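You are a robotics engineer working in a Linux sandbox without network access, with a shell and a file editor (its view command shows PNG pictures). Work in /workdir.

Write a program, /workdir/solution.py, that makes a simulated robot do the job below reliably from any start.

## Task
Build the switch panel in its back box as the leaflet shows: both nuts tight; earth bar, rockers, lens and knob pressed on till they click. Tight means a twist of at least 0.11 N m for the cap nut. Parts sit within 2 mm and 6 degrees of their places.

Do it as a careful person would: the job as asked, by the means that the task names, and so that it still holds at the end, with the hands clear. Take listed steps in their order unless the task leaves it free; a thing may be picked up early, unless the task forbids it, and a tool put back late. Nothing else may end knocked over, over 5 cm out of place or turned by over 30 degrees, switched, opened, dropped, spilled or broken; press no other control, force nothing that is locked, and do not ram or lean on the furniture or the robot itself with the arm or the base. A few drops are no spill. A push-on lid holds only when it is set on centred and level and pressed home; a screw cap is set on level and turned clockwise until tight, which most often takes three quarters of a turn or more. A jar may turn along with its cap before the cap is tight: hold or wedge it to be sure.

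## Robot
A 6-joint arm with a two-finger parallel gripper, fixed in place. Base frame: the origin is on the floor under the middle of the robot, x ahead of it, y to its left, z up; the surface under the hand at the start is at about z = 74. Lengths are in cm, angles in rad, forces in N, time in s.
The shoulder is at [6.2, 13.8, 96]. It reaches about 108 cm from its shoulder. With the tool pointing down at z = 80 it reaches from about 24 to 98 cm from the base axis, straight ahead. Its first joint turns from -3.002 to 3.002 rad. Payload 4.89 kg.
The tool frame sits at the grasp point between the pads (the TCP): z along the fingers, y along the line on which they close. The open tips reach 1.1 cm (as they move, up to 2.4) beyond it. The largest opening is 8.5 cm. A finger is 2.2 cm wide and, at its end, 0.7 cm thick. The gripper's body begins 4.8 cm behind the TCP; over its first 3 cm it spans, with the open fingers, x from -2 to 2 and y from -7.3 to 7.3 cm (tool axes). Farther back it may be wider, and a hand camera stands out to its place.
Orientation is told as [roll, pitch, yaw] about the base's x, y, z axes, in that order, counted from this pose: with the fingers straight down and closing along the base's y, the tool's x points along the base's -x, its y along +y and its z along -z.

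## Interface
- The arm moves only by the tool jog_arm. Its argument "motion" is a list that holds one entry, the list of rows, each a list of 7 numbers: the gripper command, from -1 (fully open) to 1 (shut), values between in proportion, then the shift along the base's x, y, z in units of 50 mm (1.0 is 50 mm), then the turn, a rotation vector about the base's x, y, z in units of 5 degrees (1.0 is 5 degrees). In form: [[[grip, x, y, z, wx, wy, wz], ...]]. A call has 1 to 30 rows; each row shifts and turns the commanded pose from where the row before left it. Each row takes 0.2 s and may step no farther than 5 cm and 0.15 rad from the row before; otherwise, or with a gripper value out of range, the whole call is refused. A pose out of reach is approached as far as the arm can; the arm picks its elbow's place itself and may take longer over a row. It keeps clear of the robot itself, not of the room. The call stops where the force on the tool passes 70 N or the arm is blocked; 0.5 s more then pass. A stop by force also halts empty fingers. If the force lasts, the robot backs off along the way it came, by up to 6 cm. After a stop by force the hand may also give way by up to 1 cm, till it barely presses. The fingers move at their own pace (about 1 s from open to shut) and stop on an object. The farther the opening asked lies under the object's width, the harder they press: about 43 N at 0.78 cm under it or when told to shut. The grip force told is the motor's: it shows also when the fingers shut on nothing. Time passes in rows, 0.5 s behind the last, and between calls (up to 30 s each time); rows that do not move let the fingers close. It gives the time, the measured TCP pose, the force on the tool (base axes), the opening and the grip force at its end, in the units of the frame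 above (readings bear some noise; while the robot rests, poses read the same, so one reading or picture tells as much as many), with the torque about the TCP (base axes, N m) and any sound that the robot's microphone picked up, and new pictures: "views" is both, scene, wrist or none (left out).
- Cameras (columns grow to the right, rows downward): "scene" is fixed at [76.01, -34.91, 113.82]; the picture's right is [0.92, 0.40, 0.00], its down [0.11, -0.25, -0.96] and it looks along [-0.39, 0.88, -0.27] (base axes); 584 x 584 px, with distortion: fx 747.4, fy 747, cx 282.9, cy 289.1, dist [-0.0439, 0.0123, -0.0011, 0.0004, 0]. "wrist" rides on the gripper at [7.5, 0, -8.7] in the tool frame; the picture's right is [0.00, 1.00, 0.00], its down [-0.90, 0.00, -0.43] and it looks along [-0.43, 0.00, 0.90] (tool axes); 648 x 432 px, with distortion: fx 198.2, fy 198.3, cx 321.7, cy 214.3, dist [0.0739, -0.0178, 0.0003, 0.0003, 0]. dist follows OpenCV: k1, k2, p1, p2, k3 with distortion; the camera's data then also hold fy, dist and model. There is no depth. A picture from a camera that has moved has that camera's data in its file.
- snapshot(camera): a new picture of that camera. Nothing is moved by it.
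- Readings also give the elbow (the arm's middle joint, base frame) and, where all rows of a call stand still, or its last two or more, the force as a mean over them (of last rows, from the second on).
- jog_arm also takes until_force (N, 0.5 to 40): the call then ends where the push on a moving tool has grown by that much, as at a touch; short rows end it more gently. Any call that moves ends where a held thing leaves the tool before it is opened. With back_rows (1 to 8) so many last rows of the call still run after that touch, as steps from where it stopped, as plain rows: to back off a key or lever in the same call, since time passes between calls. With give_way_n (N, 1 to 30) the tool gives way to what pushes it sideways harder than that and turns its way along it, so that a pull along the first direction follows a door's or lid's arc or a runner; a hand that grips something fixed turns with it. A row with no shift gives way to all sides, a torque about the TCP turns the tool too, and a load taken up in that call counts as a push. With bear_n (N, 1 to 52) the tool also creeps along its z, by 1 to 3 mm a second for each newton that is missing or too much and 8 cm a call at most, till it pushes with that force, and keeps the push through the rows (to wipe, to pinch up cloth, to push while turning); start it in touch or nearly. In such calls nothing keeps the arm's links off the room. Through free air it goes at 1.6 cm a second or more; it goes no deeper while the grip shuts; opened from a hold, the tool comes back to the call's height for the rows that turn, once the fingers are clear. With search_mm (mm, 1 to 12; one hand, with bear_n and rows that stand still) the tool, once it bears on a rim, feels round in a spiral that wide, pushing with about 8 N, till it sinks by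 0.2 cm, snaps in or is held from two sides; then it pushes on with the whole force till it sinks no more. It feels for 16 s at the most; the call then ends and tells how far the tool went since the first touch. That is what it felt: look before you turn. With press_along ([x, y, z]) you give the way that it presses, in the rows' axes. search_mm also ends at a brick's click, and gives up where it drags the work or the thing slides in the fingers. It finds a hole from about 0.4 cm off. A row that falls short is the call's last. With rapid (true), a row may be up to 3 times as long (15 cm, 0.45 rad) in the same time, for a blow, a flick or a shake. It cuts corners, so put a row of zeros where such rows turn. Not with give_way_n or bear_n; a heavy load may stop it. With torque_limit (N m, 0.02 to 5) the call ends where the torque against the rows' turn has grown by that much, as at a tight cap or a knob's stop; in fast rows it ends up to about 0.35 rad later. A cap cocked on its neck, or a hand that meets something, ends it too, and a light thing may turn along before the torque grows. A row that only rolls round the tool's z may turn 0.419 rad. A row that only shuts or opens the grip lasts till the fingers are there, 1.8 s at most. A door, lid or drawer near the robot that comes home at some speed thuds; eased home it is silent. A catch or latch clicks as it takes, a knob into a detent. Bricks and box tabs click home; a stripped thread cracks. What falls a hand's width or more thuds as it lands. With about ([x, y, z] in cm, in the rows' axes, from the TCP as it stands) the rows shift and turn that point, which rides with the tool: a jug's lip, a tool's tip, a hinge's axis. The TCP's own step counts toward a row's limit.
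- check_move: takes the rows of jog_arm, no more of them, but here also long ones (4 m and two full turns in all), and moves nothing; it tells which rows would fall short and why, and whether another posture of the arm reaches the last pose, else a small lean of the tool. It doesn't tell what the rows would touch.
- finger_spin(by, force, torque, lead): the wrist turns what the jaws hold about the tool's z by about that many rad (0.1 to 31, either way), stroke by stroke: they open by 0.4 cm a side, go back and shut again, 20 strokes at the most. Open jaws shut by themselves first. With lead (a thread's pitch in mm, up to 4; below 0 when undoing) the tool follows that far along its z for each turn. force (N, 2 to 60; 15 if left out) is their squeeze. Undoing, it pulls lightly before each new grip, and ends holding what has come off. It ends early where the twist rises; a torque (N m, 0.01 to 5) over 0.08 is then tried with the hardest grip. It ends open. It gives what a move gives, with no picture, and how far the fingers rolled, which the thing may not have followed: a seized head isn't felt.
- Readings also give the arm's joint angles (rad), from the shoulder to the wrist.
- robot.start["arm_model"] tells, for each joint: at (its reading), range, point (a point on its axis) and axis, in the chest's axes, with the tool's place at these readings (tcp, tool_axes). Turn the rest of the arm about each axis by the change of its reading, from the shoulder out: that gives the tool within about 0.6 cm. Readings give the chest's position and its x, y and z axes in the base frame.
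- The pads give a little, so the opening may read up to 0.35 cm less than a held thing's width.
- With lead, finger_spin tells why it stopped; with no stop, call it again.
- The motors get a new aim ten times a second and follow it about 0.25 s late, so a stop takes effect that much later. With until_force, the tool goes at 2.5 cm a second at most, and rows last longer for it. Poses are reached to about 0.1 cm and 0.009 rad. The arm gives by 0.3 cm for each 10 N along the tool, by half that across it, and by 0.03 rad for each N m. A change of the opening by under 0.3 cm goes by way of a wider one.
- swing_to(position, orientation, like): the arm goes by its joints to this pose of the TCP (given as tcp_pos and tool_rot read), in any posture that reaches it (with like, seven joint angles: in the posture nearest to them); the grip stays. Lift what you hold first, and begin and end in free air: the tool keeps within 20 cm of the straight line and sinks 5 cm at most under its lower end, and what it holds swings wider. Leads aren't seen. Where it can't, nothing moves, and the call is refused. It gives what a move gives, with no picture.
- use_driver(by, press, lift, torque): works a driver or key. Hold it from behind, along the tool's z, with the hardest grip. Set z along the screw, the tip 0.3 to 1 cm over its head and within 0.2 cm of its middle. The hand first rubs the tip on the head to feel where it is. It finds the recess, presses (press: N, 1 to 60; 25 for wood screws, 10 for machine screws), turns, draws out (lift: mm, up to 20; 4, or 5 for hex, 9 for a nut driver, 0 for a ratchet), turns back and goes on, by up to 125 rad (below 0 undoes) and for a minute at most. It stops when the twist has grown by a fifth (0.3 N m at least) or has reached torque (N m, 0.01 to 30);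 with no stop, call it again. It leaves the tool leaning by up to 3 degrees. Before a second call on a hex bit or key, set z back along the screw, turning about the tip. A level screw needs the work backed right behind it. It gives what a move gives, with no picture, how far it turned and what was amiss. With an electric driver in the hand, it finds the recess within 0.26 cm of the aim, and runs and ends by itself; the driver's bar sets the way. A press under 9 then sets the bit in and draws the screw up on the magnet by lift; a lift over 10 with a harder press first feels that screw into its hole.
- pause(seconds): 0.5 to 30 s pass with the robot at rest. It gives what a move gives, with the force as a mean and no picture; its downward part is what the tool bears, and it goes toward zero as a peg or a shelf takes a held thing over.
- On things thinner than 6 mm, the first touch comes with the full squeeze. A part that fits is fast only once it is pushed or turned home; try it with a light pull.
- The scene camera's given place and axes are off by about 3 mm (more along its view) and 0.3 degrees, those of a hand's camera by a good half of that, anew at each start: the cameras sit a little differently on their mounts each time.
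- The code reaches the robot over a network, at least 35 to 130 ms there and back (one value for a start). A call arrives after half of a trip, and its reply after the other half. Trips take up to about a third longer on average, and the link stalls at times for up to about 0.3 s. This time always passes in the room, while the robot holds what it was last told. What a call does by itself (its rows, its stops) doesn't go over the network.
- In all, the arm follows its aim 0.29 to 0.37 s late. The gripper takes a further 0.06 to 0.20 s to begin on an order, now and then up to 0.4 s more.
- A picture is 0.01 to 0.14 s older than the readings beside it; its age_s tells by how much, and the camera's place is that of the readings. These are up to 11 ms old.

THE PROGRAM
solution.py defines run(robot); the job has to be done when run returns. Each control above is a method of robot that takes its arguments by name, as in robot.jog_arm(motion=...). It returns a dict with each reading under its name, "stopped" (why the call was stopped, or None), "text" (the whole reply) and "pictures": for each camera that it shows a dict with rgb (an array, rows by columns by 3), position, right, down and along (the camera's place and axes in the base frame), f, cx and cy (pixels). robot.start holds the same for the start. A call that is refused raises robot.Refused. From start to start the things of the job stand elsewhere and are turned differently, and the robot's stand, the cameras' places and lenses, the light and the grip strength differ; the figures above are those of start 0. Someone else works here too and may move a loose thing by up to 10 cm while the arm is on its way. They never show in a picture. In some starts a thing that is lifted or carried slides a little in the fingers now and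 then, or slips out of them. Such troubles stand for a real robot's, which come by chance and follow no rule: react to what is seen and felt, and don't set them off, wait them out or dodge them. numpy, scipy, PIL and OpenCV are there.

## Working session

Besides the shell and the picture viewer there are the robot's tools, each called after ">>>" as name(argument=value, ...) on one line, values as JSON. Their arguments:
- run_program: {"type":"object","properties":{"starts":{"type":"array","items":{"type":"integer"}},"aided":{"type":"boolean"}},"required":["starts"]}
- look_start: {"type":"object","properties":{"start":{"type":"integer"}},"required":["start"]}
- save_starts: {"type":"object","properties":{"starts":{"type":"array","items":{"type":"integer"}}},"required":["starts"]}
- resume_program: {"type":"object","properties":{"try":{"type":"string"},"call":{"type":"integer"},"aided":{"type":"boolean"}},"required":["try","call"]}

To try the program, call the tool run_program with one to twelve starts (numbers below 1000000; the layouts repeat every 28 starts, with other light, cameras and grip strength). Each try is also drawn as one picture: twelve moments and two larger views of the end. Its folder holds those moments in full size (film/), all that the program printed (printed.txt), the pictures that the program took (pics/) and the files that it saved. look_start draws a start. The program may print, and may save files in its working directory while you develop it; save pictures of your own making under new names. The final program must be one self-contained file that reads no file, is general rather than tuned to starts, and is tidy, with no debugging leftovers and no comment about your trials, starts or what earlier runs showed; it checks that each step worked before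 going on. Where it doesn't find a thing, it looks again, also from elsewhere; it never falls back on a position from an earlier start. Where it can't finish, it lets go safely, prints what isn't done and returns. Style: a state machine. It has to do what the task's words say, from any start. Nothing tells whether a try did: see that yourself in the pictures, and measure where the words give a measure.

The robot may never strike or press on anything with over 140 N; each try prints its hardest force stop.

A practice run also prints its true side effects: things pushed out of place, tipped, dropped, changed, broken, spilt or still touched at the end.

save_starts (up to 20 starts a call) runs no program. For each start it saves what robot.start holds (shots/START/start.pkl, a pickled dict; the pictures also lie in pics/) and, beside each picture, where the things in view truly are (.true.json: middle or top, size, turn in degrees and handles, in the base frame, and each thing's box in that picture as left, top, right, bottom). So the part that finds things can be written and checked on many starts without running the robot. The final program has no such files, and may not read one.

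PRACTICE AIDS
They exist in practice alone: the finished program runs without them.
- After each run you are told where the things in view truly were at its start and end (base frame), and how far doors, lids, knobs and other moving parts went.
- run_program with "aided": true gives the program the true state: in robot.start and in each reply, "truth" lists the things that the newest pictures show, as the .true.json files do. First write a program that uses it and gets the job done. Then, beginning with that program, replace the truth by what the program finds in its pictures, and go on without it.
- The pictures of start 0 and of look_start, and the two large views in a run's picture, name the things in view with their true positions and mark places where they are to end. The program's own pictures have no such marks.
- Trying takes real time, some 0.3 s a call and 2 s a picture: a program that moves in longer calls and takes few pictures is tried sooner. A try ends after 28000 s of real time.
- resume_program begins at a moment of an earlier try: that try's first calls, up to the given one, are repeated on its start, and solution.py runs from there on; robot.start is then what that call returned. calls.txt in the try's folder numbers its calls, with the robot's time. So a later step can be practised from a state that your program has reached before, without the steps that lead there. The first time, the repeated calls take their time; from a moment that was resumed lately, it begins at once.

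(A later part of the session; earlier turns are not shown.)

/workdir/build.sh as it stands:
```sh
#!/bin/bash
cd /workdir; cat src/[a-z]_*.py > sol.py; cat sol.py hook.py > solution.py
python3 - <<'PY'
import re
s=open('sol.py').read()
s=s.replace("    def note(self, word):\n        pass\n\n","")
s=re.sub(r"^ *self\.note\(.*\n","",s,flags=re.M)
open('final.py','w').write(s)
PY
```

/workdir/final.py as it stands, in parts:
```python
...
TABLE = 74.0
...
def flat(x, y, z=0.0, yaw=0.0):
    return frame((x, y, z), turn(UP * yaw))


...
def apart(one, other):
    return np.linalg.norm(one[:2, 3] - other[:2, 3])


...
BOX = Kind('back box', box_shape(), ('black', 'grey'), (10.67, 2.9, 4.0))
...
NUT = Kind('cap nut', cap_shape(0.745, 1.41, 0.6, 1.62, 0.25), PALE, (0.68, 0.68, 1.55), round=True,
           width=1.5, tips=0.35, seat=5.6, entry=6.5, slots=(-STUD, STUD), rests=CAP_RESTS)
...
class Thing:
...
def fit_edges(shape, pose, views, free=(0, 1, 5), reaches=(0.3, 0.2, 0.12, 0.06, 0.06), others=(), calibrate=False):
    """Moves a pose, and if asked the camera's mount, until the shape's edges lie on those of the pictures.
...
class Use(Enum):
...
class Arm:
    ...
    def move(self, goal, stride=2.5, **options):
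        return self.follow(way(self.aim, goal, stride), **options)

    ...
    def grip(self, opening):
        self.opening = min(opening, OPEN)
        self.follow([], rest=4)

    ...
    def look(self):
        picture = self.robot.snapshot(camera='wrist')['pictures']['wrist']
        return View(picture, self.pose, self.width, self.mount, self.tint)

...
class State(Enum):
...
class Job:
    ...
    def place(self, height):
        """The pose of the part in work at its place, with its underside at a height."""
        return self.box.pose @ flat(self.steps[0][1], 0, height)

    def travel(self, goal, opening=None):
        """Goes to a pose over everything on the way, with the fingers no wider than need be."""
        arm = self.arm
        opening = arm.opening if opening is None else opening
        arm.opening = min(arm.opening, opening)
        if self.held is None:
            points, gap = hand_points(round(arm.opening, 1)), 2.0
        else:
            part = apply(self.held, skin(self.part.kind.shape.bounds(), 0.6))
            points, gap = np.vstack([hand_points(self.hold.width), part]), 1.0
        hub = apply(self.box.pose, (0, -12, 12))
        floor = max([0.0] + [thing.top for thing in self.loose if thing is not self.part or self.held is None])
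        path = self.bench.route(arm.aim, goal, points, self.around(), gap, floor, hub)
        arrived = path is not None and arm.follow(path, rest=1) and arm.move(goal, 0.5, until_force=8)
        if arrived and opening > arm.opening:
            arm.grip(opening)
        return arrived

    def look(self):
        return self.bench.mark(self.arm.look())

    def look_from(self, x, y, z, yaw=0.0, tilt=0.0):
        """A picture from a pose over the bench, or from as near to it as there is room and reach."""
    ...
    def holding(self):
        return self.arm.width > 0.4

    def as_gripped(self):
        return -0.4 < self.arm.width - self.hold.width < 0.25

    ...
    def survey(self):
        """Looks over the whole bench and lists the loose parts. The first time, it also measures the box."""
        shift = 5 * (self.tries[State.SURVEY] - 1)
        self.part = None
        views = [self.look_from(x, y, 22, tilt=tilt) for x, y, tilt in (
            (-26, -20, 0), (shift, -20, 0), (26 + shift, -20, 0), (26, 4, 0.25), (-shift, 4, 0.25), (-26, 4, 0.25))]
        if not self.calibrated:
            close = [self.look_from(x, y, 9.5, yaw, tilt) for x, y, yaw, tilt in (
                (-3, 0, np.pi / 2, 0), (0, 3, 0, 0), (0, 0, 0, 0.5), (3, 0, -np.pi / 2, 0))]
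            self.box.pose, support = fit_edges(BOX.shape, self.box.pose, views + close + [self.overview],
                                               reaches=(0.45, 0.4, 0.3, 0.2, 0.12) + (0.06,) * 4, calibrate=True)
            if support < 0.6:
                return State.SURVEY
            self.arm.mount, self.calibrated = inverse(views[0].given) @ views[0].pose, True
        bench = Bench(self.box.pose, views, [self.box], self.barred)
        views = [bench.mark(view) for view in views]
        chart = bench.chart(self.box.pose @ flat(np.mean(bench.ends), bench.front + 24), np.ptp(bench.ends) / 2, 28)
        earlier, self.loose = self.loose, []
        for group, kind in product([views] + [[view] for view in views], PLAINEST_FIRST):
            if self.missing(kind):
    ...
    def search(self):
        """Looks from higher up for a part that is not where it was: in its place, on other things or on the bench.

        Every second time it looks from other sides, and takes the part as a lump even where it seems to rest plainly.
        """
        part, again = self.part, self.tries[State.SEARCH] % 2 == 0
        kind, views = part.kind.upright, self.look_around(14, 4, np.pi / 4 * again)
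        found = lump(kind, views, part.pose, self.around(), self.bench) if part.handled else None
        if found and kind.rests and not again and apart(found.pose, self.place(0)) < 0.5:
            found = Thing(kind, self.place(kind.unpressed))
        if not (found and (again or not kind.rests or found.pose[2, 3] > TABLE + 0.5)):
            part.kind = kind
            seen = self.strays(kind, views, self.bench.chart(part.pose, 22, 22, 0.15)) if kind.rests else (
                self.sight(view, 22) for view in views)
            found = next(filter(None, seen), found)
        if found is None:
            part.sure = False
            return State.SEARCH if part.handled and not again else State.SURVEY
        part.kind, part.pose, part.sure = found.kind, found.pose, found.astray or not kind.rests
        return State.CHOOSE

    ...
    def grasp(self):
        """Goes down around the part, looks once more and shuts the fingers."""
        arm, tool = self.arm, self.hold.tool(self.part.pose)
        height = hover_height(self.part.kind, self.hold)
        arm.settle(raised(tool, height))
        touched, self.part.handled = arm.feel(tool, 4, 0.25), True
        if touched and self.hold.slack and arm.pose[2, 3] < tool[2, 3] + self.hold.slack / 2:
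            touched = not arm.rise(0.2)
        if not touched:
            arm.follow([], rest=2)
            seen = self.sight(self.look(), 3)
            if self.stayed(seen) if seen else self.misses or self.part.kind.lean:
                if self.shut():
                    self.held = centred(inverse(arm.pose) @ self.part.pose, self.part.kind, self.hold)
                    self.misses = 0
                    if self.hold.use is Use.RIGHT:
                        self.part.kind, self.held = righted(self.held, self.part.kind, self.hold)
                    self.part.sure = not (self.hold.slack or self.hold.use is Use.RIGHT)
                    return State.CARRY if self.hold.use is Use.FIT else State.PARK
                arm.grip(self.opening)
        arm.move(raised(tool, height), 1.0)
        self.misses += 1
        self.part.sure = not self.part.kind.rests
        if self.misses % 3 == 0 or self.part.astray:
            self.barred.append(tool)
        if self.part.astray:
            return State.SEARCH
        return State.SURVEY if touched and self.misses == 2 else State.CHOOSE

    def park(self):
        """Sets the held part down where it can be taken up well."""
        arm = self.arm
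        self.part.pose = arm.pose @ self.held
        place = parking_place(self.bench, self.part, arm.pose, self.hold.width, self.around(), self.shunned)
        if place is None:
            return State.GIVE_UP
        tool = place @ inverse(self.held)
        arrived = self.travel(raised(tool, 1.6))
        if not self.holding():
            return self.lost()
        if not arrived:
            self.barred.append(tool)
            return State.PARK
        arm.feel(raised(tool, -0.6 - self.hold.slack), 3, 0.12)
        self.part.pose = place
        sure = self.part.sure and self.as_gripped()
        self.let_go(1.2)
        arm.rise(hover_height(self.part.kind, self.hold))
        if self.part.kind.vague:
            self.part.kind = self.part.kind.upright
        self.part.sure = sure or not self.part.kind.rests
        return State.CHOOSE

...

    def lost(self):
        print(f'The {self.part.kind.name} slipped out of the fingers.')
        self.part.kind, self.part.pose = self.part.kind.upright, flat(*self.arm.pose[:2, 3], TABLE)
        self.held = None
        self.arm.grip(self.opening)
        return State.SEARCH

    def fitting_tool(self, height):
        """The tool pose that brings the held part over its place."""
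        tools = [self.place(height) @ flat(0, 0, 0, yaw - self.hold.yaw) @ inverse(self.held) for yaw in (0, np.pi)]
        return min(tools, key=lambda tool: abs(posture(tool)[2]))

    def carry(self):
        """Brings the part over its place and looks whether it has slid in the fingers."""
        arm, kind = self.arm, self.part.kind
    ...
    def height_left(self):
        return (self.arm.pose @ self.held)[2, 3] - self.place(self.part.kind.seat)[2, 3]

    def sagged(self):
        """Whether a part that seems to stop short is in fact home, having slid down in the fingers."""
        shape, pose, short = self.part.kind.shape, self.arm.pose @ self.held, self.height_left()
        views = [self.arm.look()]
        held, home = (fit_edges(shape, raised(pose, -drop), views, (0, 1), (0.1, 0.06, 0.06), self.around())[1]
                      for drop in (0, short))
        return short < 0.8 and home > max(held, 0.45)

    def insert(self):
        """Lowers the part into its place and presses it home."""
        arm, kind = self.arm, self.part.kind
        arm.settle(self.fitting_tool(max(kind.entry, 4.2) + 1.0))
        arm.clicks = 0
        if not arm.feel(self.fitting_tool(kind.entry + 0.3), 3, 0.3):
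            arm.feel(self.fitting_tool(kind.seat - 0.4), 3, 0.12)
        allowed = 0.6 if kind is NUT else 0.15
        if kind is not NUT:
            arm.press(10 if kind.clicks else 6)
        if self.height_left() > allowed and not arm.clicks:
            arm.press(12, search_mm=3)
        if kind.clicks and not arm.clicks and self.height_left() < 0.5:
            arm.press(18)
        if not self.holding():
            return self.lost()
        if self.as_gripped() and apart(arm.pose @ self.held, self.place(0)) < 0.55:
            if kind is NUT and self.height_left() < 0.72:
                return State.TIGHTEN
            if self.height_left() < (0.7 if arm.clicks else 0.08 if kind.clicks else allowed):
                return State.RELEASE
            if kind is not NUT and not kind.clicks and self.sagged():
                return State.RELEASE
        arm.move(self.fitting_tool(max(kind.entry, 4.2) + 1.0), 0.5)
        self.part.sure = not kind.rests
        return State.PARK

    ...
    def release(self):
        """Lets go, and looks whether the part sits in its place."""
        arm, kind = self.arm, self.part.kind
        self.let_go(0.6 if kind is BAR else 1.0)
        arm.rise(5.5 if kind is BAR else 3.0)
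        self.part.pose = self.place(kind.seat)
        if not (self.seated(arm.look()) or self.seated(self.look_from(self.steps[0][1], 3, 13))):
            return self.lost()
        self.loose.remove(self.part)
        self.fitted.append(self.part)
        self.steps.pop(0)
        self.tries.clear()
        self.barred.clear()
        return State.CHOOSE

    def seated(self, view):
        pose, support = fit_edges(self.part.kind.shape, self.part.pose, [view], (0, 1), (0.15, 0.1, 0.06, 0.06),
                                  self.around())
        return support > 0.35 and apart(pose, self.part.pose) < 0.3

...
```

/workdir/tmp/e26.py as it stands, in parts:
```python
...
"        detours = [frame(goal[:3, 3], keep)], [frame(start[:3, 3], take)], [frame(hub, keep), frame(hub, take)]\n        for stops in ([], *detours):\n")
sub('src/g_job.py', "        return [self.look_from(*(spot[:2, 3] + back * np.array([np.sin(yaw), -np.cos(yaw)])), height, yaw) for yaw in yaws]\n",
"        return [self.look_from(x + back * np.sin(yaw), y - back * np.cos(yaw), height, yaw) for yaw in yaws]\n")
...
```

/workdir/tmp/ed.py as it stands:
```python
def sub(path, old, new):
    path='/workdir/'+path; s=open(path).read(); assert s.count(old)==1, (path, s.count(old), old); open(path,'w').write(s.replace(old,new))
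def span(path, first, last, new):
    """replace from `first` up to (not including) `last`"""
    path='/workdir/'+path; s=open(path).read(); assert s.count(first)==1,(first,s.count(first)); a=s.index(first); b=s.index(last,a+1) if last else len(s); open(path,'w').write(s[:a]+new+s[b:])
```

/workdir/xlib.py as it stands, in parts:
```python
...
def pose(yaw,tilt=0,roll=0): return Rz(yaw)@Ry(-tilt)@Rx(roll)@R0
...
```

```bash
cd /workdir/tmp && cat > e27.py <<'E'
from ed import *
G='src/g_job.py'
sub(G,"""            self.box.pose, support = fit_edges(BOX.shape, self.box.pose, views + close + [self.overview],
                                               reaches=(0.45, 0.4, 0.3, 0.2, 0.12) + (0.06,) * 4, calibrate=True)
""","""            reaches = (0.8, 0.8, 0.6, 0.6, 0.45, 0.4, 0.3, 0.2, 0.12) + (0.06,) * 4
            self.box.pose, support = fit_edges(BOX.shape, self.box.pose, views + close + [self.overview],
                                               reaches=reaches, calibrate=True)
""")
sub(G,'''"""Looks from higher up for a part that is not where it was: in its place, on other things or on the bench.''','''"""Looks from higher up for a part that is not where it was: on other things, or on the bench.''')
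sub(G,"""        if found and kind.rests and not again and apart(found.pose, self.place(0)) < 0.5:
            found = Thing(kind, self.place(kind.unpressed))
""","")
sub(G,"""                    self.part.sure = not (self.hold.slack or self.hold.use is Use.RIGHT)
""","""                    self.part.sure = not (self.hold.slack or self.hold.use is Use.RIGHT)
                    if self.part.kind is NUT and self.over_place(self.part.pose, 0.1):
                        return State.TIGHTEN        # the thread holds it already: it would lift the box
""")
span(G,"    def lost(self):","    def fitting_tool",'''    def lost(self):
        """Deals with a part that has left the fingers. Right over its place it has most likely dropped into it."""
        arm, part, kind = self.arm, self.part, self.part.kind.upright
        print(f'The {kind.name} slipped out of the fingers.')
        dropped_in = self.held is not None and kind is self.steps[0][0] and self.over_place(arm.pose @ self.held, 1.5)
        part.kind, self.held = kind, None
        arm.grip(self.opening)
        if dropped_in:
            part.pose, part.sure = self.place(kind.unpressed), True
            return State.CHOOSE
        part.pose = flat(*arm.pose[:2, 3], TABLE)
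        return State.SEARCH

''')
sub(G,"""    def travel(self, goal, opening=None):""","""    def over_place(self, pose, reach):
        return apart(pose, self.place(0)) < reach

    def travel(self, goal, opening=None):""")
span(G,"""        if not self.holding():
            return self.lost()
        if self.as_gripped() and apart(""","""        arm.move(self.fitting_tool(max""",'''        if kind.clicks and arm.clicks and self.height_left() < 0.8:
            return State.RELEASE
        if not self.holding():
            return self.lost()
        if self.as_gripped() and self.over_place(arm.pose @ self.held, 0.55):
            if kind is NUT and self.height_left() < 0.72:
                return State.TIGHTEN
            if self.height_left() < (0.08 if kind.clicks else allowed):
                return State.RELEASE
            if kind is not NUT and not kind.clicks and self.sagged():
                return State.RELEASE
''')
sub(G,'''"""Lets go, and looks whether the part sits in its place."""''','''"""Lets go. Unless the part has clicked home or been felt tight, looks whether it sits in its place."""''')
sub(G,"""        if not (self.seated(arm.look()) or self.seated(self.look_from(self.steps[0][1], 3, 13))):
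""","""        fast = kind is NUT or arm.clicks
        if not (fast or self.seated(arm.look()) or self.seated(self.look_from(self.steps[0][1], 3, 13))):
""")
E
python3 e27.py && cd .. && ./build.sh && grep -n "def apart" -A3 src/a_head.py && sed -n '/def insert/,/def note/p' src/g_job.py; awk 'length>120' final.py
```

```text
65:def apart(one, other):
66-    return np.linalg.norm(one[:2, 3] - other[:2, 3])
67-
68-
    def insert(self):
        """Lowers the part into its place and presses it home."""
        arm, kind = self.arm, self.part.kind
        arm.settle(self.fitting_tool(max(kind.entry, 4.2) + 1.0))
        self.note('over')
        arm.clicks = 0
        if not arm.feel(self.fitting_tool(kind.entry + 0.3), 3, 0.3):
            arm.feel(self.fitting_tool(kind.seat - 0.4), 3, 0.12)
        self.note('touch')
        allowed = 0.6 if kind is NUT else 0.15
        if kind is not NUT:
            arm.press(10 if kind.clicks else 6)
            self.note('pressed')
        if self.height_left() > allowed and not arm.clicks:
            arm.press(12, search_mm=3)
            self.note('searched')
        if kind.clicks and not arm.clicks and self.height_left() < 0.5:
            arm.press(18)
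        if kind.clicks and arm.clicks and self.height_left() < 0.8:
            return State.RELEASE
        if not self.holding():
            return self.lost()
        if self.as_gripped() and self.over_place(arm.pose @ self.held, 0.55):
            if kind is NUT and self.height_left() < 0.72:
                return State.TIGHTEN
            if self.height_left() < (0.08 if kind.clicks else allowed):
                return State.RELEASE
            if kind is not NUT and not kind.clicks and self.sagged():
                return State.RELEASE
        arm.move(self.fitting_tool(max(kind.entry, 4.2) + 1.0), 0.5)
        self.part.sure = not kind.rests
        return State.PARK

    def note(self, word):
```

```bash
cd /workdir && for f in runs/02[013]*/printed.txt; do grep -v "^ *$" $f | grep -B2 -E "carry -> PARK" | grep -v "^--" | tr '\n' '|' | sed 's/F\[[^]]*\]//g; s/  */ /g; s/PARK|/PARK\n/g' | sed "s/^/$(basename $(dirname $f)) /" | cut -c1-150; done | head -50
```

```text
021_start109 [253] t622 cover @[ -2.4 -10.5] fit 6.6| held -0.02 0.26 left 2.69 off [ 0.04 -0.06] | [265] carry -> PARK
023_start129 [390] t859 cover @[-18.3 -1.3] fit 6.6| held 0.02 0.26 left 2.75 off [-0. 0.08] | [403] carry -> PARK
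023_start129 [408] t900 cover @[ -7.1 -12.6] fit 7.4| held -0.01 0.25 left 2.54 off [ 0.06 -0.03] | [422] carry -> PARK
```

>>> run_program(starts=[200,201,202,203,204,205,206,207,208,209,210,211], aided=true)

```text
start 200: the program ran to its end; ended at 1273 s after 447 calls; force stops 0; side effects: none; picture: runs/024_start200/film.png
truly, at the start (base frame, cm): module grid middle [33.8, 48.3, 74.4], turned -49.0 degrees; lamp module middle [26.0, 86.5, 76.1], turned -83.0 degrees; switch module middle [35.0, 77.2, 75.7], turned -84.0 degrees; switch module middle [21.2, 57.3, 75.7], turned -144.0 degrees; switch module middle [14.1, 67.1, 75.7], turned 27.0 degrees; dimmer module middle [12.8, 78.8, 76.2], turned 2.0 degrees; outlet module middle [5.3, 75.3, 75.7], turned 63.0 degrees; cover plate middle [45.5, 65.7, 74.4], turned -47.0 degrees; earth bar middle [56.6, 51.5, 74.7], turned 145.0 degrees; cap nut middle [49.2, 47.5, 74.8], turned -57.0 degrees; cap nut middle [36.2, 35.7, 74.8], turned -170.0 degrees; rocker middle [21.7, 49.9, 74.7], turned 76.0 degrees; rocker middle [60.0, 38.4, 74.7], turned -162.0 degrees; rocker middle [70.1, 43.1, 74.7], turned 81.0 degrees; lamp lens middle [47.9, 52.4, 74.6], turned 124.0 degrees; dimmer knob middle [67.4, 60.5, 74.7], turned -129.0 degrees
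truly, at the end (base frame, cm): module grid middle [35.7, 61.2, 78.4], turned -45.0 degrees; lamp module middle [31.1, 65.8, 78.8], turned -45.0 degrees; switch module middle [34.8, 62.1, 78.4], turned -45.0 degrees; switch module middle [36.6, 60.2, 78.4], turned -45.0 degrees; switch module middle [32.9, 64.0, 78.4], turned 135.0 degrees; dimmer module middle [38.5, 58.4, 78.9], turned 135.0 degrees; outlet module middle [40.3, 56.6, 78.4], turned 135.0 degrees; cover plate middle [35.7, 61.2, 79.2], turned -45.0 degrees; cap nut middle [28.9, 68.0, 80.4], turned 3.0 degrees; cap nut middle [42.5, 54.4, 80.4], turned 92.0 degrees; rocker middle [34.8, 62.1, 80.4], turned 135.0 degrees; rocker middle [32.9, 64.0, 80.4], turned -45.0 degrees; rocker middle [36.6, 60.2, 80.4], turned 135.0 degrees; lamp lens middle [31.1, 65.8, 80.8], turned -57.0 degrees; dimmer knob middle [38.5, 58.4, 80.9], turned -55.0 degrees; back box middle [35.7, 61.2, 77.4], turned -45.0 degrees
 [444] choose -> WITHDRAW
  [447] withdraw -> DONE
The panel is built.
                                                                                                                                                                                                                                                                                                                                                                                                                                                                                                                                                                                                                                                                                                                                                                                                                                                                                                                                                                                                                                                                                                                                                                                                                                                                                                                                                                                           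                                                                                                                                                                                                                                                                                                                                                                                                                                                                                                                                                                                                                                                                                                                                                                                                                                                                                                                                                                                                                                                                                                     
calls 447 real 1950 cpu 137

start 201: the program ran to its end; ended at 1195 s after 404 calls; force stops 0; side effects: none; picture: runs/024_start201/film.png
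truly, at the start (base frame, cm): module grid middle [42.6, 54.4, 74.4], turned -45.0 degrees; lamp module middle [23.2, 78.7, 76.1], turned 178.0 degrees; switch module middle [27.6, 72.5, 75.7], turned 37.0 degrees; switch module middle [39.8, 95.7, 75.7], turned -30.0 degrees; switch module middle [45.1, 77.9, 75.7], turned 74.0 degrees; dimmer module middle [41.3, 86.1, 76.2], turned -21.0 degrees; outlet module middle [30.7, 64.9, 75.7], turned 140.0 degrees; cover plate middle [57.7, 67.9, 74.4], turned -40.0 degrees; earth bar middle [67.8, 46.3, 74.7], turned 158.0 degrees; cap nut middle [40.8, 44.5, 74.8], turned 14.0 degrees; cap nut middle [59.8, 41.2, 74.8], turned 66.0 degrees; rocker middle [69.7, 30.6, 74.7], turned -19.0 degrees; rocker middle [66.4, 37.8, 74.7], turned 137.0 degrees; rocker middle [83.4, 47.3, 74.7], turned -142.0 degrees; lamp lens middle [62.9, 52.0, 74.6], turned -141.0 degrees; dimmer knob middle [50.4, 35.5, 74.7], turned 38.0 degrees
truly, at the end (base frame, cm): module grid middle [49.8, 61.3, 78.4], turned -45.0 degrees; lamp module middle [45.3, 65.9, 78.8], turned -45.0 degrees; switch module middle [48.9, 62.2, 78.4], turned 135.0 degrees; switch module middle [50.7, 60.4, 78.4], turned 135.0 degrees; switch module middle [47.1, 64.0, 78.4], turned 135.0 degrees; dimmer module middle [52.6, 58.5, 78.9], turned -45.0 degrees; outlet module middle [54.4, 56.6, 78.4], turned -45.0 degrees; cover plate middle [49.9, 61.2, 79.2], turned -45.0 degrees; cap nut middle [43.1, 68.0, 80.4], turned -140.0 degrees; cap nut middle [56.6, 54.5, 80.4], turned -35.0 degrees; rocker middle [50.7, 60.4, 80.4], turned -45.0 degrees; rocker middle [47.1, 64.0, 80.4], turned -45.0 degrees; rocker middle [48.9, 62.2, 80.4], turned -45.0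 degrees; lamp lens middle [45.3, 65.9, 80.8], turned 24.0 degrees; dimmer knob middle [52.6, 58.5, 80.9], turned -36.0 degrees; back box middle [49.9, 61.2, 77.4], turned -45.0 degrees
 [401] choose -> WITHDRAW
  [404] withdraw -> DONE
The panel is built.
                                                                                                                                                                                                                                                                                                                                                                                                                                                                                                                                                                                                                                                                                                                                                                                                                                                                                                                                                                                                                                                                                                                                                                                                                                                                                                                                                                                                                                                                                                                                                                                                                                                                                                                                                                                                                                                                                                                                                                                                                                                                                                                                                                                                                               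                                                                                                                                                                                                                                                                 
calls 404 real 1984 cpu 124

start 202: the program ran to its end; ended at 1226 s after 412 calls; force stops 0; side effects: none; picture: runs/024_start202/film.png
truly, at the start (base frame, cm): module grid middle [41.7, 60.1, 74.4], turned -44.0 degrees; lamp module middle [28.3, 86.5, 76.1], turned 130.0 degrees; switch module middle [32.3, 74.1, 75.7], turned 69.0 degrees; switch module middle [33.2, 58.9, 75.7], turned -28.0 degrees; switch module middle [26.0, 79.5, 75.7], turned -128.0 degrees; dimmer module middle [19.7, 85.4, 76.2], turned 167.0 degrees; outlet module middle [30.9, 94.5, 75.7], turned -84.0 degrees; cover plate middle [54.7, 77.6, 74.4], turned -46.0 degrees; earth bar middle [83.9, 53.7, 74.7], turned 64.0 degrees; cap nut middle [63.0, 42.0, 74.8], turned 17.0 degrees; cap nut middle [60.8, 55.8, 74.8], turned -111.0 degrees; rocker middle [71.4, 58.6, 74.7], turned -99.0 degrees; rocker middle [55.7, 50.5, 74.7], turned 127.0 degrees; rocker middle [52.9, 45.9, 74.7], turned -114.0 degrees; lamp lens middle [75.1, 50.4, 74.6], turned -73.0 degrees; dimmer knob middle [65.8, 37.5, 74.7], turned 55.0 degrees
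truly, at the end (base frame, cm): module grid middle [49.9, 68.3, 78.4], turned -45.0 degrees; lamp module middle [45.3, 72.8, 78.8], turned 135.0 degrees; switch module middle [50.8, 67.3, 78.4], turned 135.0 degrees; switch module middle [47.1, 71.0, 78.4], turned 135.0 degrees; switch module middle [48.9, 69.2, 78.4], turned -45.0 degrees; dimmer module middle [52.7, 65.5, 78.9], turned -45.0 degrees; outlet module middle [54.4, 63.7, 78.4], turned 135.0 degrees; cover plate middle [49.9, 68.3, 79.2], turned -45.0 degrees; cap nut middle [43.1, 75.0, 80.4], turned 90.0 degrees; cap nut middle [56.7, 61.4, 80.4], turned -171.0 degrees; rocker middle [48.9, 69.2, 80.4], turned -45.0 degrees; rocker middle [50.8, 67.3, 80.4], turned -44.0 degrees; rocker middle [47.1, 71.0, 80.4], turned -45.0 degrees; lamp lens middle [45.3, 72.8, 80.8], turned 32.0 degrees; dimmer knob middle [52.7, 65.5, 80.9], turned -6.0 degrees; back box middle [49.9, 68.2, 77.4], turned -45.0 degrees
 [409] choose -> WITHDRAW
  [412] withdraw -> DONE
The panel is built.
                                                                                                                                                                                                                                                                                                                                                                                                                                                                                                                                                                                                                                                                                                                                                                                                                                                                                                                                                                                                                                                                                                                                                                                                                                                                                                                                                                                          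                                                                                                                                                                                                                                                                                                                                                                                                                                                                                                                                                                                                                                                                                                                                                                                                                                                                                                                                                                                                                                                                                                      
calls 412 real 1978 cpu 128

start 203: the program ran to its end; ended at 1139 s after 415 calls; force stops 0; side effects: none; picture: runs/024_start203/film.png
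truly, at the start (base frame, cm): module grid middle [45.0, 56.9, 74.4], turned -42.0 degrees; lamp module middle [45.6, 83.1, 76.1], turned -75.0 degrees; switch module middle [34.2, 75.0, 75.7], turned 157.0 degrees; switch module middle [39.1, 89.8, 75.7], turned -52.0 degrees; switch module middle [25.0, 73.8, 75.7], turned -59.0 degrees; dimmer module middle [29.0, 79.1, 76.2], turned -16.0 degrees; outlet module middle [32.3, 67.5, 75.7], turned -53.0 degrees; cover plate middle [60.3, 71.5, 74.4], turned -46.0 degrees; earth bar middle [77.1, 41.6, 74.7], turned -150.0 degrees; cap nut middle [72.2, 43.6, 74.8], turned 177.0 degrees; cap nut middle [55.1, 42.7, 74.8], turned -61.0 degrees; rocker middle [71.9, 52.5, 74.7], turned 171.0 degrees; rocker middle [70.0, 36.6, 74.7], turned -121.0 degrees; rocker middle [65.6, 49.5, 74.7], turned 76.0 degrees; lamp lens middle [33.8, 56.3, 74.6], turned -81.0 degrees; dimmer knob middle [46.6, 46.3, 74.7], turned 127.0 degrees
truly, at the end (base frame, cm): module grid middle [53.4, 64.7, 78.4], turned -45.0 degrees; lamp module middle [48.8, 69.3, 78.8], turned -45.0 degrees; switch module middle [52.5, 65.6, 78.4], turned -45.0 degrees; switch module middle [54.4, 63.8, 78.4], turned 135.0 degrees; switch module middle [50.7, 67.4, 78.4], turned -45.0 degrees; dimmer module middle [56.2, 62.0, 78.9], turned -45.0 degrees; outlet module middle [58.0, 60.1, 78.4], turned 135.0 degrees; cover plate middle [53.5, 64.7, 79.2], turned 135.0 degrees; cap nut middle [46.6, 71.5, 80.4], turned -94.0 degrees; cap nut middle [60.2, 57.9, 80.4], turned -154.0 degrees; rocker middle [52.5, 65.6, 80.4], turned -45.0 degrees; rocker middle [54.4, 63.8, 80.4], turned 135.0 degrees; rocker middle [50.7, 67.4, 80.4], turned 135.0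 degrees; lamp lens middle [48.8, 69.3, 80.8], turned 9.0 degrees; dimmer knob middle [56.2, 62.0, 80.9], turned 53.0 degrees; back box middle [53.4, 64.7, 77.4], turned -45.0 degrees
 [412] choose -> WITHDRAW
  [415] withdraw -> DONE
The panel is built.
                                                                                                                                                                                                                                                                                                                                                                                                                                                                                                                                                                                                                                                                                                                                                                                                                                                                                                                                                                                                                                                                                                                                                                                                                                                                                                                                                                                                                                                                                                                                                                                                                                                                                                                                                                                                                                                                                                                                                                                                                                                                                                                                                                                                                                 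                                                                                                                                                                                                                                                               
calls 415 real 1831 cpu 127

start 204: the program ran to its end; ended at 1112 s after 381 calls; force stops 0; side effects: none; picture: runs/024_start204/film.png
truly, at the start (base frame, cm): module grid middle [42.0, 47.1, 74.4], turned -58.0 degrees; lamp module middle [16.6, 65.9, 76.1], turned -49.0 degrees; switch module middle [31.7, 95.8, 75.7], turned -79.0 degrees; switch module middle [24.7, 73.4, 75.7], turned -33.0 degrees; switch module middle [29.9, 59.1, 75.7], turned 52.0 degrees; dimmer module middle [36.6, 80.8, 76.2], turned -169.0 degrees; outlet module middle [32.0, 87.6, 75.7], turned -127.0 degrees; cover plate middle [49.8, 68.0, 74.4], turned -50.0 degrees; earth bar middle [62.1, 50.3, 74.7], turned 101.0 degrees; cap nut middle [62.0, 60.1, 74.8], turned -175.0 degrees; cap nut middle [67.8, 35.8, 74.8], turned 138.0 degrees; rocker middle [75.7, 42.8, 74.7], turned 139.0 degrees; rocker middle [48.9, 31.4, 74.7], turned 40.0 degrees; rocker middle [63.8, 42.2, 74.7], turned 85.0 degrees; lamp lens middle [54.2, 37.3, 74.6], turned -109.0 degrees; dimmer knob middle [62.2, 31.9, 74.7], turned -122.0 degrees
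truly, at the end (base frame, cm): module grid middle [42.8, 61.2, 78.4], turned -45.0 degrees; lamp module middle [38.2, 65.8, 78.8], turned -45.0 degrees; switch module middle [43.8, 60.2, 78.4], turned -45.0 degrees; switch module middle [41.9, 62.2, 78.4], turned -45.0 degrees; switch module middle [40.1, 64.0, 78.4], turned 135.0 degrees; dimmer module middle [45.6, 58.4, 78.9], turned -45.0 degrees; outlet module middle [47.4, 56.6, 78.4], turned 135.0 degrees; cover plate middle [42.8, 61.2, 79.2], turned -45.0 degrees; cap nut middle [36.0, 68.0, 80.4], turned 32.0 degrees; cap nut middle [49.6, 54.4, 80.4], turned 59.0 degrees; rocker middle [43.8, 60.2, 80.4], turned -45.0 degrees; rocker middle [41.9, 62.2, 80.4], turned 135.0 degrees; rocker middle [40.1, 64.0, 80.4], turned 135.0 degrees; lamp lens middle [38.2, 65.8, 80.8], turned -4.0 degrees; dimmer knob middle [45.6, 58.4, 80.9], turned -3.0 degrees; back box middle [42.8, 61.2, 77.4], turned -45.0 degrees
 [378] choose -> WITHDRAW
  [381] withdraw -> DONE
The panel is built.
                                                                                                                                                                                                                                                                                                                                                                                                                                                                                                                                                                                                                                                                                                                                                                                                                                                                                                                                                                                                                                                                                                                                                                                                                                                                                                                                                                                            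                                                                                                                                                                                                                                                                                                                                                                                                                                                                                                                                                                                                                                                                                                                                                                                                                                                                                                                                                                                                                                                                                                    
calls 381 real 1811 cpu 116

start 205: the program ran to its end; ended at 1135 s after 397 calls; force stops 0; side effects: none; picture: runs/024_start205/film.png
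truly, at the start (base frame, cm): module grid middle [40.2, 57.1, 74.4], turned -48.0 degrees; lamp module middle [24.1, 73.6, 76.1], turned 75.0 degrees; switch module middle [39.9, 82.1, 75.7], turned -84.0 degrees; switch module middle [29.9, 83.8, 75.7], turned -162.0 degrees; switch module middle [38.1, 93.3, 75.7], turned -100.0 degrees; dimmer module middle [13.9, 75.1, 76.2], turned -1.0 degrees; outlet module middle [26.6, 59.1, 75.7], turned 42.0 degrees; cover plate middle [53.4, 72.5, 74.4], turned -48.0 degrees; earth bar middle [57.9, 48.8, 74.7], turned -22.0 degrees; cap nut middle [77.6, 49.7, 74.8], turned 167.0 degrees; cap nut middle [34.7, 49.6, 74.8], turned -177.0 degrees; rocker middle [69.0, 53.6, 74.7], turned -154.0 degrees; rocker middle [64.3, 51.0, 74.7], turned -50.0 degrees; rocker middle [65.0, 44.5, 74.7], turned 173.0 degrees; lamp lens middle [61.4, 38.8, 74.6], turned 32.0 degrees; dimmer knob middle [60.0, 54.5, 74.7], turned 15.0 degrees
truly, at the end (base frame, cm): module grid middle [46.3, 64.8, 78.4], turned -45.0 degrees; lamp module middle [41.7, 69.4, 78.8], turned 135.0 degrees; switch module middle [43.5, 67.6, 78.4], turned -45.0 degrees; switch module middle [45.4, 65.7, 78.4], turned -45.0 degrees; switch module middle [47.2, 63.9, 78.4], turned -45.0 degrees; dimmer module middle [49.1, 62.0, 78.9], turned 135.0 degrees; outlet module middle [50.9, 60.2, 78.4], turned -45.0 degrees; cover plate middle [46.4, 64.7, 79.2], turned -45.0 degrees; cap nut middle [39.5, 71.5, 80.4], turned -107.0 degrees; cap nut middle [53.1, 57.9, 80.4], turned 72.0 degrees; rocker middle [47.2, 63.9, 80.4], turned -45.0 degrees; rocker middle [43.5, 67.6, 80.4], turned 135.0 degrees; rocker middle [45.4, 65.7, 80.4], turned -45.0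 degrees; lamp lens middle [41.7, 69.4, 80.8], turned 137.0 degrees; dimmer knob middle [49.1, 62.0, 80.9], turned 108.0 degrees; back box middle [46.3, 64.7, 77.4], turned -45.0 degrees
 [394] choose -> WITHDRAW
  [397] withdraw -> DONE
The panel is built.
                                                                                                                                                                                                                                                                                                                                                                                                                                                                                                                                                                                                                                                                                                                                                                                                                                                                                                                                                                                                                                                                                                                                                                                                                                                                                                                                                                                                                                                                                                                                                                                                                                                                                                                                                                                                                                                                                                                                                                                                                                                                                                                                                                                                                              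                                                                                                                                                                                                                                                                  
calls 397 real 1878 cpu 129

start 206: the program ran to its end; ended at 1085 s after 397 calls; force stops 0; side effects: none; picture: runs/024_start206/film.png
truly, at the start (base frame, cm): module grid middle [18.7, 61.4, 74.4], turned 135.0 degrees; lamp module middle [10.9, 96.3, 76.1], turned -78.0 degrees; switch module middle [3.0, 71.0, 75.7], turned -145.0 degrees; switch module middle [11.9, 87.2, 75.7], turned 106.0 degrees; switch module middle [12.2, 76.9, 75.7], turned -152.0 degrees; dimmer module middle [27.1, 86.9, 76.2], turned 87.0 degrees; outlet module middle [-1.1, 83.3, 75.7], turned 49.0 degrees; cover plate middle [36.7, 75.4, 74.4], turned -45.0 degrees; earth bar middle [42.5, 36.7, 74.7], turned 163.0 degrees; cap nut middle [24.6, 64.4, 74.8], turned -3.0 degrees; cap nut middle [54.9, 53.7, 74.8], turned 51.0 degrees; rocker middle [32.5, 48.7, 74.7], turned -21.0 degrees; rocker middle [50.1, 57.2, 74.7], turned -29.0 degrees; rocker middle [50.4, 50.1, 74.7], turned -77.0 degrees; lamp lens middle [19.4, 51.5, 74.6], turned -28.0 degrees; dimmer knob middle [36.1, 52.2, 74.7], turned -154.0 degrees
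truly, at the end (base frame, cm): module grid middle [28.6, 68.3, 78.4], turned 135.0 degrees; lamp module middle [24.1, 72.9, 78.8], turned -45.0 degrees; switch module middle [25.9, 71.1, 78.4], turned -45.0 degrees; switch module middle [27.7, 69.2, 78.4], turned 135.0 degrees; switch module middle [29.6, 67.4, 78.4], turned -45.0 degrees; dimmer module middle [31.3, 65.5, 78.9], turned 135.0 degrees; outlet module middle [33.2, 63.7, 78.4], turned 135.0 degrees; cover plate middle [28.6, 68.3, 79.2], turned -45.0 degrees; cap nut middle [35.4, 61.5, 80.4], turned 70.0 degrees; cap nut middle [21.8, 75.1, 80.4], turned 135.0 degrees; rocker middle [27.7, 69.2, 80.4], turned 135.0 degrees; rocker middle [25.9, 71.1, 80.4], turned 135.0 degrees; rocker middle [29.6, 67.4, 80.4], turned -46.0 degrees; lamp lens middle [24.1, 72.9, 80.8], turned 47.0 degrees; dimmer knob middle [31.3, 65.5, 80.9], turned -78.0 degrees; back box middle [28.6, 68.3, 77.4], turned -45.0 degrees
 [394] choose -> WITHDRAW
  [397] withdraw -> DONE
The panel is built.
                                                                                                                                                                                                                                                                                                                                                                                                                                                                                                                                                                                                                                                                                                                                                                                                                                                                                                                                                                                                                                                                                                                                                                                                                                                                                                                                                                                          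                                                                                                                                                                                                                                                                                                                                                                                                                                                                                                                                                                                                                                                                                                                                                                                                                                                                                                                                                                                                                                                                                                      
calls 397 real 1797 cpu 125

start 207: the program ran to its end; ended at 1250 s after 449 calls; force stops 0; side effects: none; picture: runs/024_start207/film.png
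truly, at the start (base frame, cm): module grid middle [30.6, 55.6, 74.4], turned 131.0 degrees; lamp module middle [17.7, 71.1, 76.1], turned 175.0 degrees; switch module middle [3.4, 81.4, 75.7], turned -8.0 degrees; switch module middle [26.4, 95.6, 75.7], turned -11.0 degrees; switch module middle [18.3, 79.9, 75.7], turned -2.0 degrees; dimmer module middle [20.3, 89.1, 76.2], turned 75.0 degrees; outlet module middle [12.0, 77.5, 75.7], turned 35.0 degrees; cover plate middle [39.9, 77.4, 74.4], turned -40.0 degrees; earth bar middle [68.6, 51.6, 74.7], turned 157.0 degrees; cap nut middle [44.3, 53.1, 74.8], turned -163.0 degrees; cap nut middle [61.1, 52.9, 74.8], turned 107.0 degrees; rocker middle [58.9, 41.5, 74.7], turned 150.0 degrees; rocker middle [49.6, 46.3, 74.7], turned 165.0 degrees; rocker middle [53.2, 34.8, 74.7], turned -152.0 degrees; lamp lens middle [63.3, 49.7, 74.6], turned 124.0 degrees; dimmer knob middle [51.4, 62.7, 74.7], turned 148.0 degrees
truly, at the end (base frame, cm): module grid middle [35.8, 68.3, 78.4], turned 135.0 degrees; lamp module middle [31.2, 72.9, 78.8], turned -45.0 degrees; switch module middle [33.0, 71.1, 78.4], turned -45.0 degrees; switch module middle [36.6, 67.4, 78.4], turned 135.0 degrees; switch module middle [34.9, 69.2, 78.4], turned 135.0 degrees; dimmer module middle [38.5, 65.5, 78.9], turned 135.0 degrees; outlet module middle [40.3, 63.7, 78.4], turned 135.0 degrees; cover plate middle [35.7, 68.3, 79.2], turned -45.0 degrees; cap nut middle [28.9, 75.1, 80.4], turned -124.0 degrees; cap nut middle [42.5, 61.5, 80.4], turned -106.0 degrees; rocker middle [36.6, 67.4, 80.4], turned -45.0 degrees; rocker middle [34.9, 69.2, 80.4], turned -45.0 degrees; rocker middle [33.0, 71.1, 80.4], turned -45.0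 degrees; lamp lens middle [31.2, 72.9, 80.8], turned -131.0 degrees; dimmer knob middle [38.5, 65.5, 80.9], turned -123.0 degrees; back box middle [35.7, 68.3, 77.4], turned -45.0 degrees
 [446] choose -> WITHDRAW
  [449] withdraw -> DONE
The panel is built.
                                                                                                                                                                                                                                                                                                                                                                                                                                                                                                                                                                                                                                                                                                                                                                                                                                                                                                                                                                                                                                                                                                                                                                                                                                                                                                                                                                                                                                                                                                                                                                                                                                                                                                                                                                                                                                                                                                                                                                                                                                                                                                                                                                                                                            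                                                                                                                                                                                                                                                                    
calls 449 real 1976 cpu 146

start 208: the program ran to its end; ended at 1241 s after 444 calls; force stops 0; side effects: none; picture: runs/024_start208/film.png
truly, at the start (base frame, cm): module grid middle [39.8, 48.1, 74.4], turned 138.0 degrees; lamp module middle [54.8, 49.4, 76.1], turned -44.0 degrees; switch module middle [27.2, 80.0, 75.7], turned 149.0 degrees; switch module middle [24.2, 91.0, 75.7], turned 53.0 degrees; switch module middle [24.3, 63.5, 75.7], turned 104.0 degrees; dimmer module middle [38.6, 80.7, 76.2], turned 73.0 degrees; outlet module middle [17.6, 76.3, 75.7], turned -81.0 degrees; cover plate middle [50.4, 68.2, 74.4], turned -50.0 degrees; earth bar middle [64.8, 36.7, 74.7], turned -16.0 degrees; cap nut middle [29.5, 71.2, 74.8], turned -120.0 degrees; cap nut middle [59.5, 57.3, 74.8], turned -113.0 degrees; rocker middle [45.8, 31.6, 74.7], turned 180.0 degrees; rocker middle [60.3, 41.9, 74.7], turned 154.0 degrees; rocker middle [69.9, 43.1, 74.7], turned 42.0 degrees; lamp lens middle [67.4, 51.6, 74.6], turned -87.0 degrees; dimmer knob middle [50.9, 37.2, 74.7], turned 120.0 degrees
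truly, at the end (base frame, cm): module grid middle [42.9, 61.1, 78.4], turned -45.0 degrees; lamp module middle [38.3, 65.7, 78.8], turned 135.0 degrees; switch module middle [41.9, 62.0, 78.4], turned 135.0 degrees; switch module middle [43.8, 60.2, 78.4], turned 135.0 degrees; switch module middle [40.1, 63.8, 78.4], turned 135.0 degrees; dimmer module middle [45.6, 58.4, 78.9], turned 135.0 degrees; outlet module middle [47.4, 56.5, 78.4], turned 135.0 degrees; cover plate middle [42.9, 61.1, 79.2], turned -45.0 degrees; cap nut middle [49.6, 54.3, 80.4], turned 35.0 degrees; cap nut middle [36.0, 67.9, 80.4], turned 99.0 degrees; rocker middle [43.8, 60.2, 80.4], turned -45.0 degrees; rocker middle [41.9, 62.0, 80.4], turned -46.0 degrees; rocker middle [40.1, 63.8, 80.4], turned 135.0 degrees; lamp lens middle [38.3, 65.7, 80.8], turned 17.0 degrees; dimmer knob middle [45.6, 58.4, 80.9], turned 45.0 degrees; back box middle [42.8, 61.1, 77.4], turned -45.0 degrees
 [441] choose -> WITHDRAW
  [444] withdraw -> DONE
The panel is built.
                                                                                                                                                                                                                                                                                                                                                                                                                                                                                                                                                                                                                                                                                                                                                                                                                                                                                                                                                                                                                                                                                                                                                                                                                                                                                                                                                                                            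                                                                                                                                                                                                                                                                                                                                                                                                                                                                                                                                                                                                                                                                                                                                                                                                                                                                                                                                                                                                                                                                                                    
calls 444 real 2065 cpu 129

start 209: the program ran to its end; ended at 1422 s after 519 calls; force stops 0; side effects: none; picture: runs/024_start209/film.png
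truly, at the start (base frame, cm): module grid middle [28.7, 60.3, 74.4], turned -56.0 degrees; lamp module middle [21.7, 81.7, 76.1], turned -64.0 degrees; switch module middle [24.5, 93.6, 75.7], turned -137.0 degrees; switch module middle [18.7, 75.5, 75.7], turned -91.0 degrees; switch module middle [15.6, 85.0, 75.7], turned -153.0 degrees; dimmer module middle [28.8, 86.2, 76.2], turned 53.0 degrees; outlet module middle [12.6, 67.3, 75.7], turned 119.0 degrees; cover plate middle [46.8, 72.3, 74.4], turned -46.0 degrees; earth bar middle [57.2, 53.5, 74.7], turned 156.0 degrees; cap nut middle [51.2, 39.0, 74.8], turned 49.0 degrees; cap nut middle [46.7, 64.6, 74.8], turned 132.0 degrees; rocker middle [27.8, 79.9, 74.7], turned 176.0 degrees; rocker middle [39.4, 49.6, 74.7], turned -167.0 degrees; rocker middle [66.0, 40.6, 74.7], turned -86.0 degrees; lamp lens middle [33.6, 83.4, 74.6], turned 15.0 degrees; dimmer knob middle [73.2, 60.3, 74.7], turned 85.0 degrees
truly, at the end (base frame, cm): module grid middle [39.3, 64.7, 78.4], turned -45.0 degrees; lamp module middle [34.7, 69.3, 78.8], turned -45.0 degrees; switch module middle [40.2, 63.9, 78.4], turned -45.0 degrees; switch module middle [38.3, 65.6, 78.4], turned -45.0 degrees; switch module middle [36.6, 67.4, 78.4], turned -45.0 degrees; dimmer module middle [42.0, 61.9, 78.9], turned 135.0 degrees; outlet module middle [43.9, 60.1, 78.4], turned 135.0 degrees; cover plate middle [39.2, 64.8, 79.2], turned -45.0 degrees; cap nut middle [32.4, 71.5, 80.4], turned 136.0 degrees; cap nut middle [46.0, 57.9, 80.4], turned -20.0 degrees; rocker middle [40.2, 63.9, 80.4], turned -45.0 degrees; rocker middle [36.6, 67.4, 80.4], turned -45.0 degrees; rocker middle [38.3, 65.6, 80.4], turned -45.0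 degrees; lamp lens middle [34.7, 69.3, 80.8], turned 90.0 degrees; dimmer knob middle [42.0, 61.9, 80.9], turned 160.0 degrees; back box middle [39.2, 64.7, 77.4], turned -45.0 degrees
truly, parts that move: door lever turns from 0 (shut) to 40 (open) degrees: -0 at the start, -0 to -0 on the way, -0 at the end
 [516] choose -> WITHDRAW
  [519] withdraw -> DONE
The panel is built.
                                                                                                                                                                                                                                                                                                                                                                                                                                                                                                                                                                                                                                                                                                                                                                                                                                                                                                                                                                                                                                                                                                                                                                                                                                                                                                                                                                                                                                                                                                                                                                                                                                                                                                                                                                                                                                                                                                                                                                                                                                                                                              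                                                                                                                                                                                                                                                                                                                                                                                                  
calls 519 real 2130 cpu 193

start 210: the program ran to its end; ended at 1057 s after 370 calls; force stops 0; side effects: none; picture: runs/024_start210/film.png
truly, at the start (base frame, cm): module grid middle [42.6, 51.6, 74.4], turned -41.0 degrees; lamp module middle [34.4, 48.5, 76.1], turned -128.0 degrees; switch module middle [27.7, 70.0, 75.7], turned 64.0 degrees; switch module middle [25.5, 88.1, 75.7], turned 37.0 degrees; switch module middle [21.4, 75.3, 75.7], turned -32.0 degrees; dimmer module middle [38.4, 84.2, 76.2], turned 137.0 degrees; outlet module middle [23.8, 82.0, 75.7], turned -172.0 degrees; cover plate middle [51.4, 71.7, 74.4], turned 141.0 degrees; earth bar middle [66.6, 56.3, 74.7], turned 2.0 degrees; cap nut middle [27.0, 61.3, 74.8], turned 1.0 degrees; cap nut middle [67.1, 40.2, 74.8], turned 79.0 degrees; rocker middle [61.8, 50.7, 74.7], turned -80.0 degrees; rocker middle [73.3, 51.8, 74.7], turned -55.0 degrees; rocker middle [43.4, 40.2, 74.7], turned -179.0 degrees; lamp lens middle [51.3, 36.5, 74.6], turned -4.0 degrees; dimmer knob middle [61.2, 38.1, 74.7], turned -76.0 degrees
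truly, at the end (base frame, cm): module grid middle [46.3, 64.8, 78.4], turned 135.0 degrees; lamp module middle [41.7, 69.4, 78.8], turned -45.0 degrees; switch module middle [47.2, 63.8, 78.4], turned 135.0 degrees; switch module middle [43.6, 67.5, 78.4], turned 135.0 degrees; switch module middle [45.4, 65.7, 78.4], turned -45.0 degrees; dimmer module middle [49.0, 62.0, 78.9], turned 135.0 degrees; outlet module middle [50.9, 60.2, 78.4], turned 135.0 degrees; cover plate middle [46.3, 64.8, 79.2], turned -45.0 degrees; cap nut middle [39.5, 71.5, 80.4], turned 54.0 degrees; cap nut middle [53.1, 57.9, 80.4], turned -11.0 degrees; rocker middle [47.2, 63.8, 80.4], turned -44.0 degrees; rocker middle [45.4, 65.7, 80.4], turned 135.0 degrees; rocker middle [43.6, 67.5, 80.4], turned -45.0 degrees; lamp lens middle [41.7, 69.4, 80.8], turned 100.0 degrees; dimmer knob middle [49.0, 62.0, 80.9], turned 29.0 degrees; back box middle [46.3, 64.7, 77.4], turned -45.0 degrees
 [367] choose -> WITHDRAW
  [370] withdraw -> DONE
The panel is built.
                                                                                                                                                                                                                                                                                                                                                                                                                                                                                                                                                                                                                                                                                                                                                                                                                                                                                                                                                                                                                                                                                                                                                                                                                                                                                                                                                                                          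                                                                                                                                                                                                                                                                                                                                                                                                                                                                                                                                                                                                                                                                                                                                                                                                                                                                                                                                                                                                                                                                                                      
calls 370 real 1765 cpu 126

start 211: the program ran to its end; ended at 1177 s after 421 calls; force stops 0; side effects: none; picture: runs/024_start211/film.png
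truly, at the start (base frame, cm): module grid middle [28.7, 46.1, 74.4], turned -48.0 degrees; lamp module middle [29.3, 74.7, 76.1], turned -56.0 degrees; switch module middle [23.6, 77.9, 75.7], turned -136.0 degrees; switch module middle [19.3, 69.8, 75.7], turned 3.0 degrees; switch module middle [35.3, 89.8, 75.7], turned 133.0 degrees; dimmer module middle [6.3, 71.5, 76.2], turned -126.0 degrees; outlet module middle [12.2, 74.6, 75.7], turned 70.0 degrees; cover plate middle [44.6, 66.5, 74.4], turned -43.0 degrees; earth bar middle [32.0, 55.1, 74.7], turned 137.0 degrees; cap nut middle [41.0, 42.9, 74.8], turned 125.0 degrees; cap nut middle [42.6, 37.8, 74.8], turned -109.0 degrees; rocker middle [50.6, 37.9, 74.7], turned 150.0 degrees; rocker middle [58.0, 43.2, 74.7], turned -86.0 degrees; rocker middle [62.2, 32.8, 74.7], turned 158.0 degrees; lamp lens middle [42.5, 31.9, 74.6], turned -17.0 degrees; dimmer knob middle [46.1, 27.8, 74.7], turned 141.0 degrees
truly, at the end (base frame, cm): module grid middle [39.2, 57.7, 78.4], turned -45.0 degrees; lamp module middle [34.7, 62.3, 78.8], turned -45.0 degrees; switch module middle [36.5, 60.4, 78.4], turned -45.0 degrees; switch module middle [38.3, 58.5, 78.4], turned 135.0 degrees; switch module middle [40.1, 56.7, 78.4], turned 135.0 degrees; dimmer module middle [42.0, 54.9, 78.9], turned 135.0 degrees; outlet module middle [43.8, 53.1, 78.4], turned -45.0 degrees; cover plate middle [39.2, 57.7, 79.2], turned -45.0 degrees; cap nut middle [32.5, 64.4, 80.4], turned -141.0 degrees; cap nut middle [46.1, 50.8, 80.4], turned 149.0 degrees; rocker middle [36.5, 60.4, 80.4], turned -45.0 degrees; rocker middle [40.1, 56.7, 80.4], turned -45.0 degrees; rocker middle [38.3, 58.5, 80.4], turned -45.0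 degrees; lamp lens middle [34.7, 62.3, 80.8], turned 88.0 degrees; dimmer knob middle [42.0, 54.9, 80.9], turned -99.0 degrees; back box middle [39.3, 57.6, 77.4], turned -45.0 degrees
 [418] choose -> WITHDRAW
  [421] withdraw -> DONE
The panel is built.
                                                                                                                                                                                                                                                                                                                                                                                                                                                                                                                                                                                                                                                                                                                                                                                                                                                                                                                                                                                                                                                                                                                                                                                                                                                                                                                                                                                                                                                                                                                                                                                                                                                                                                                                                                                                                                                                                                                                                                                                                                                                                                                                                                                                                               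                                                                                                                                                                                                                                                                 
calls 421 real 1883 cpu 131
```

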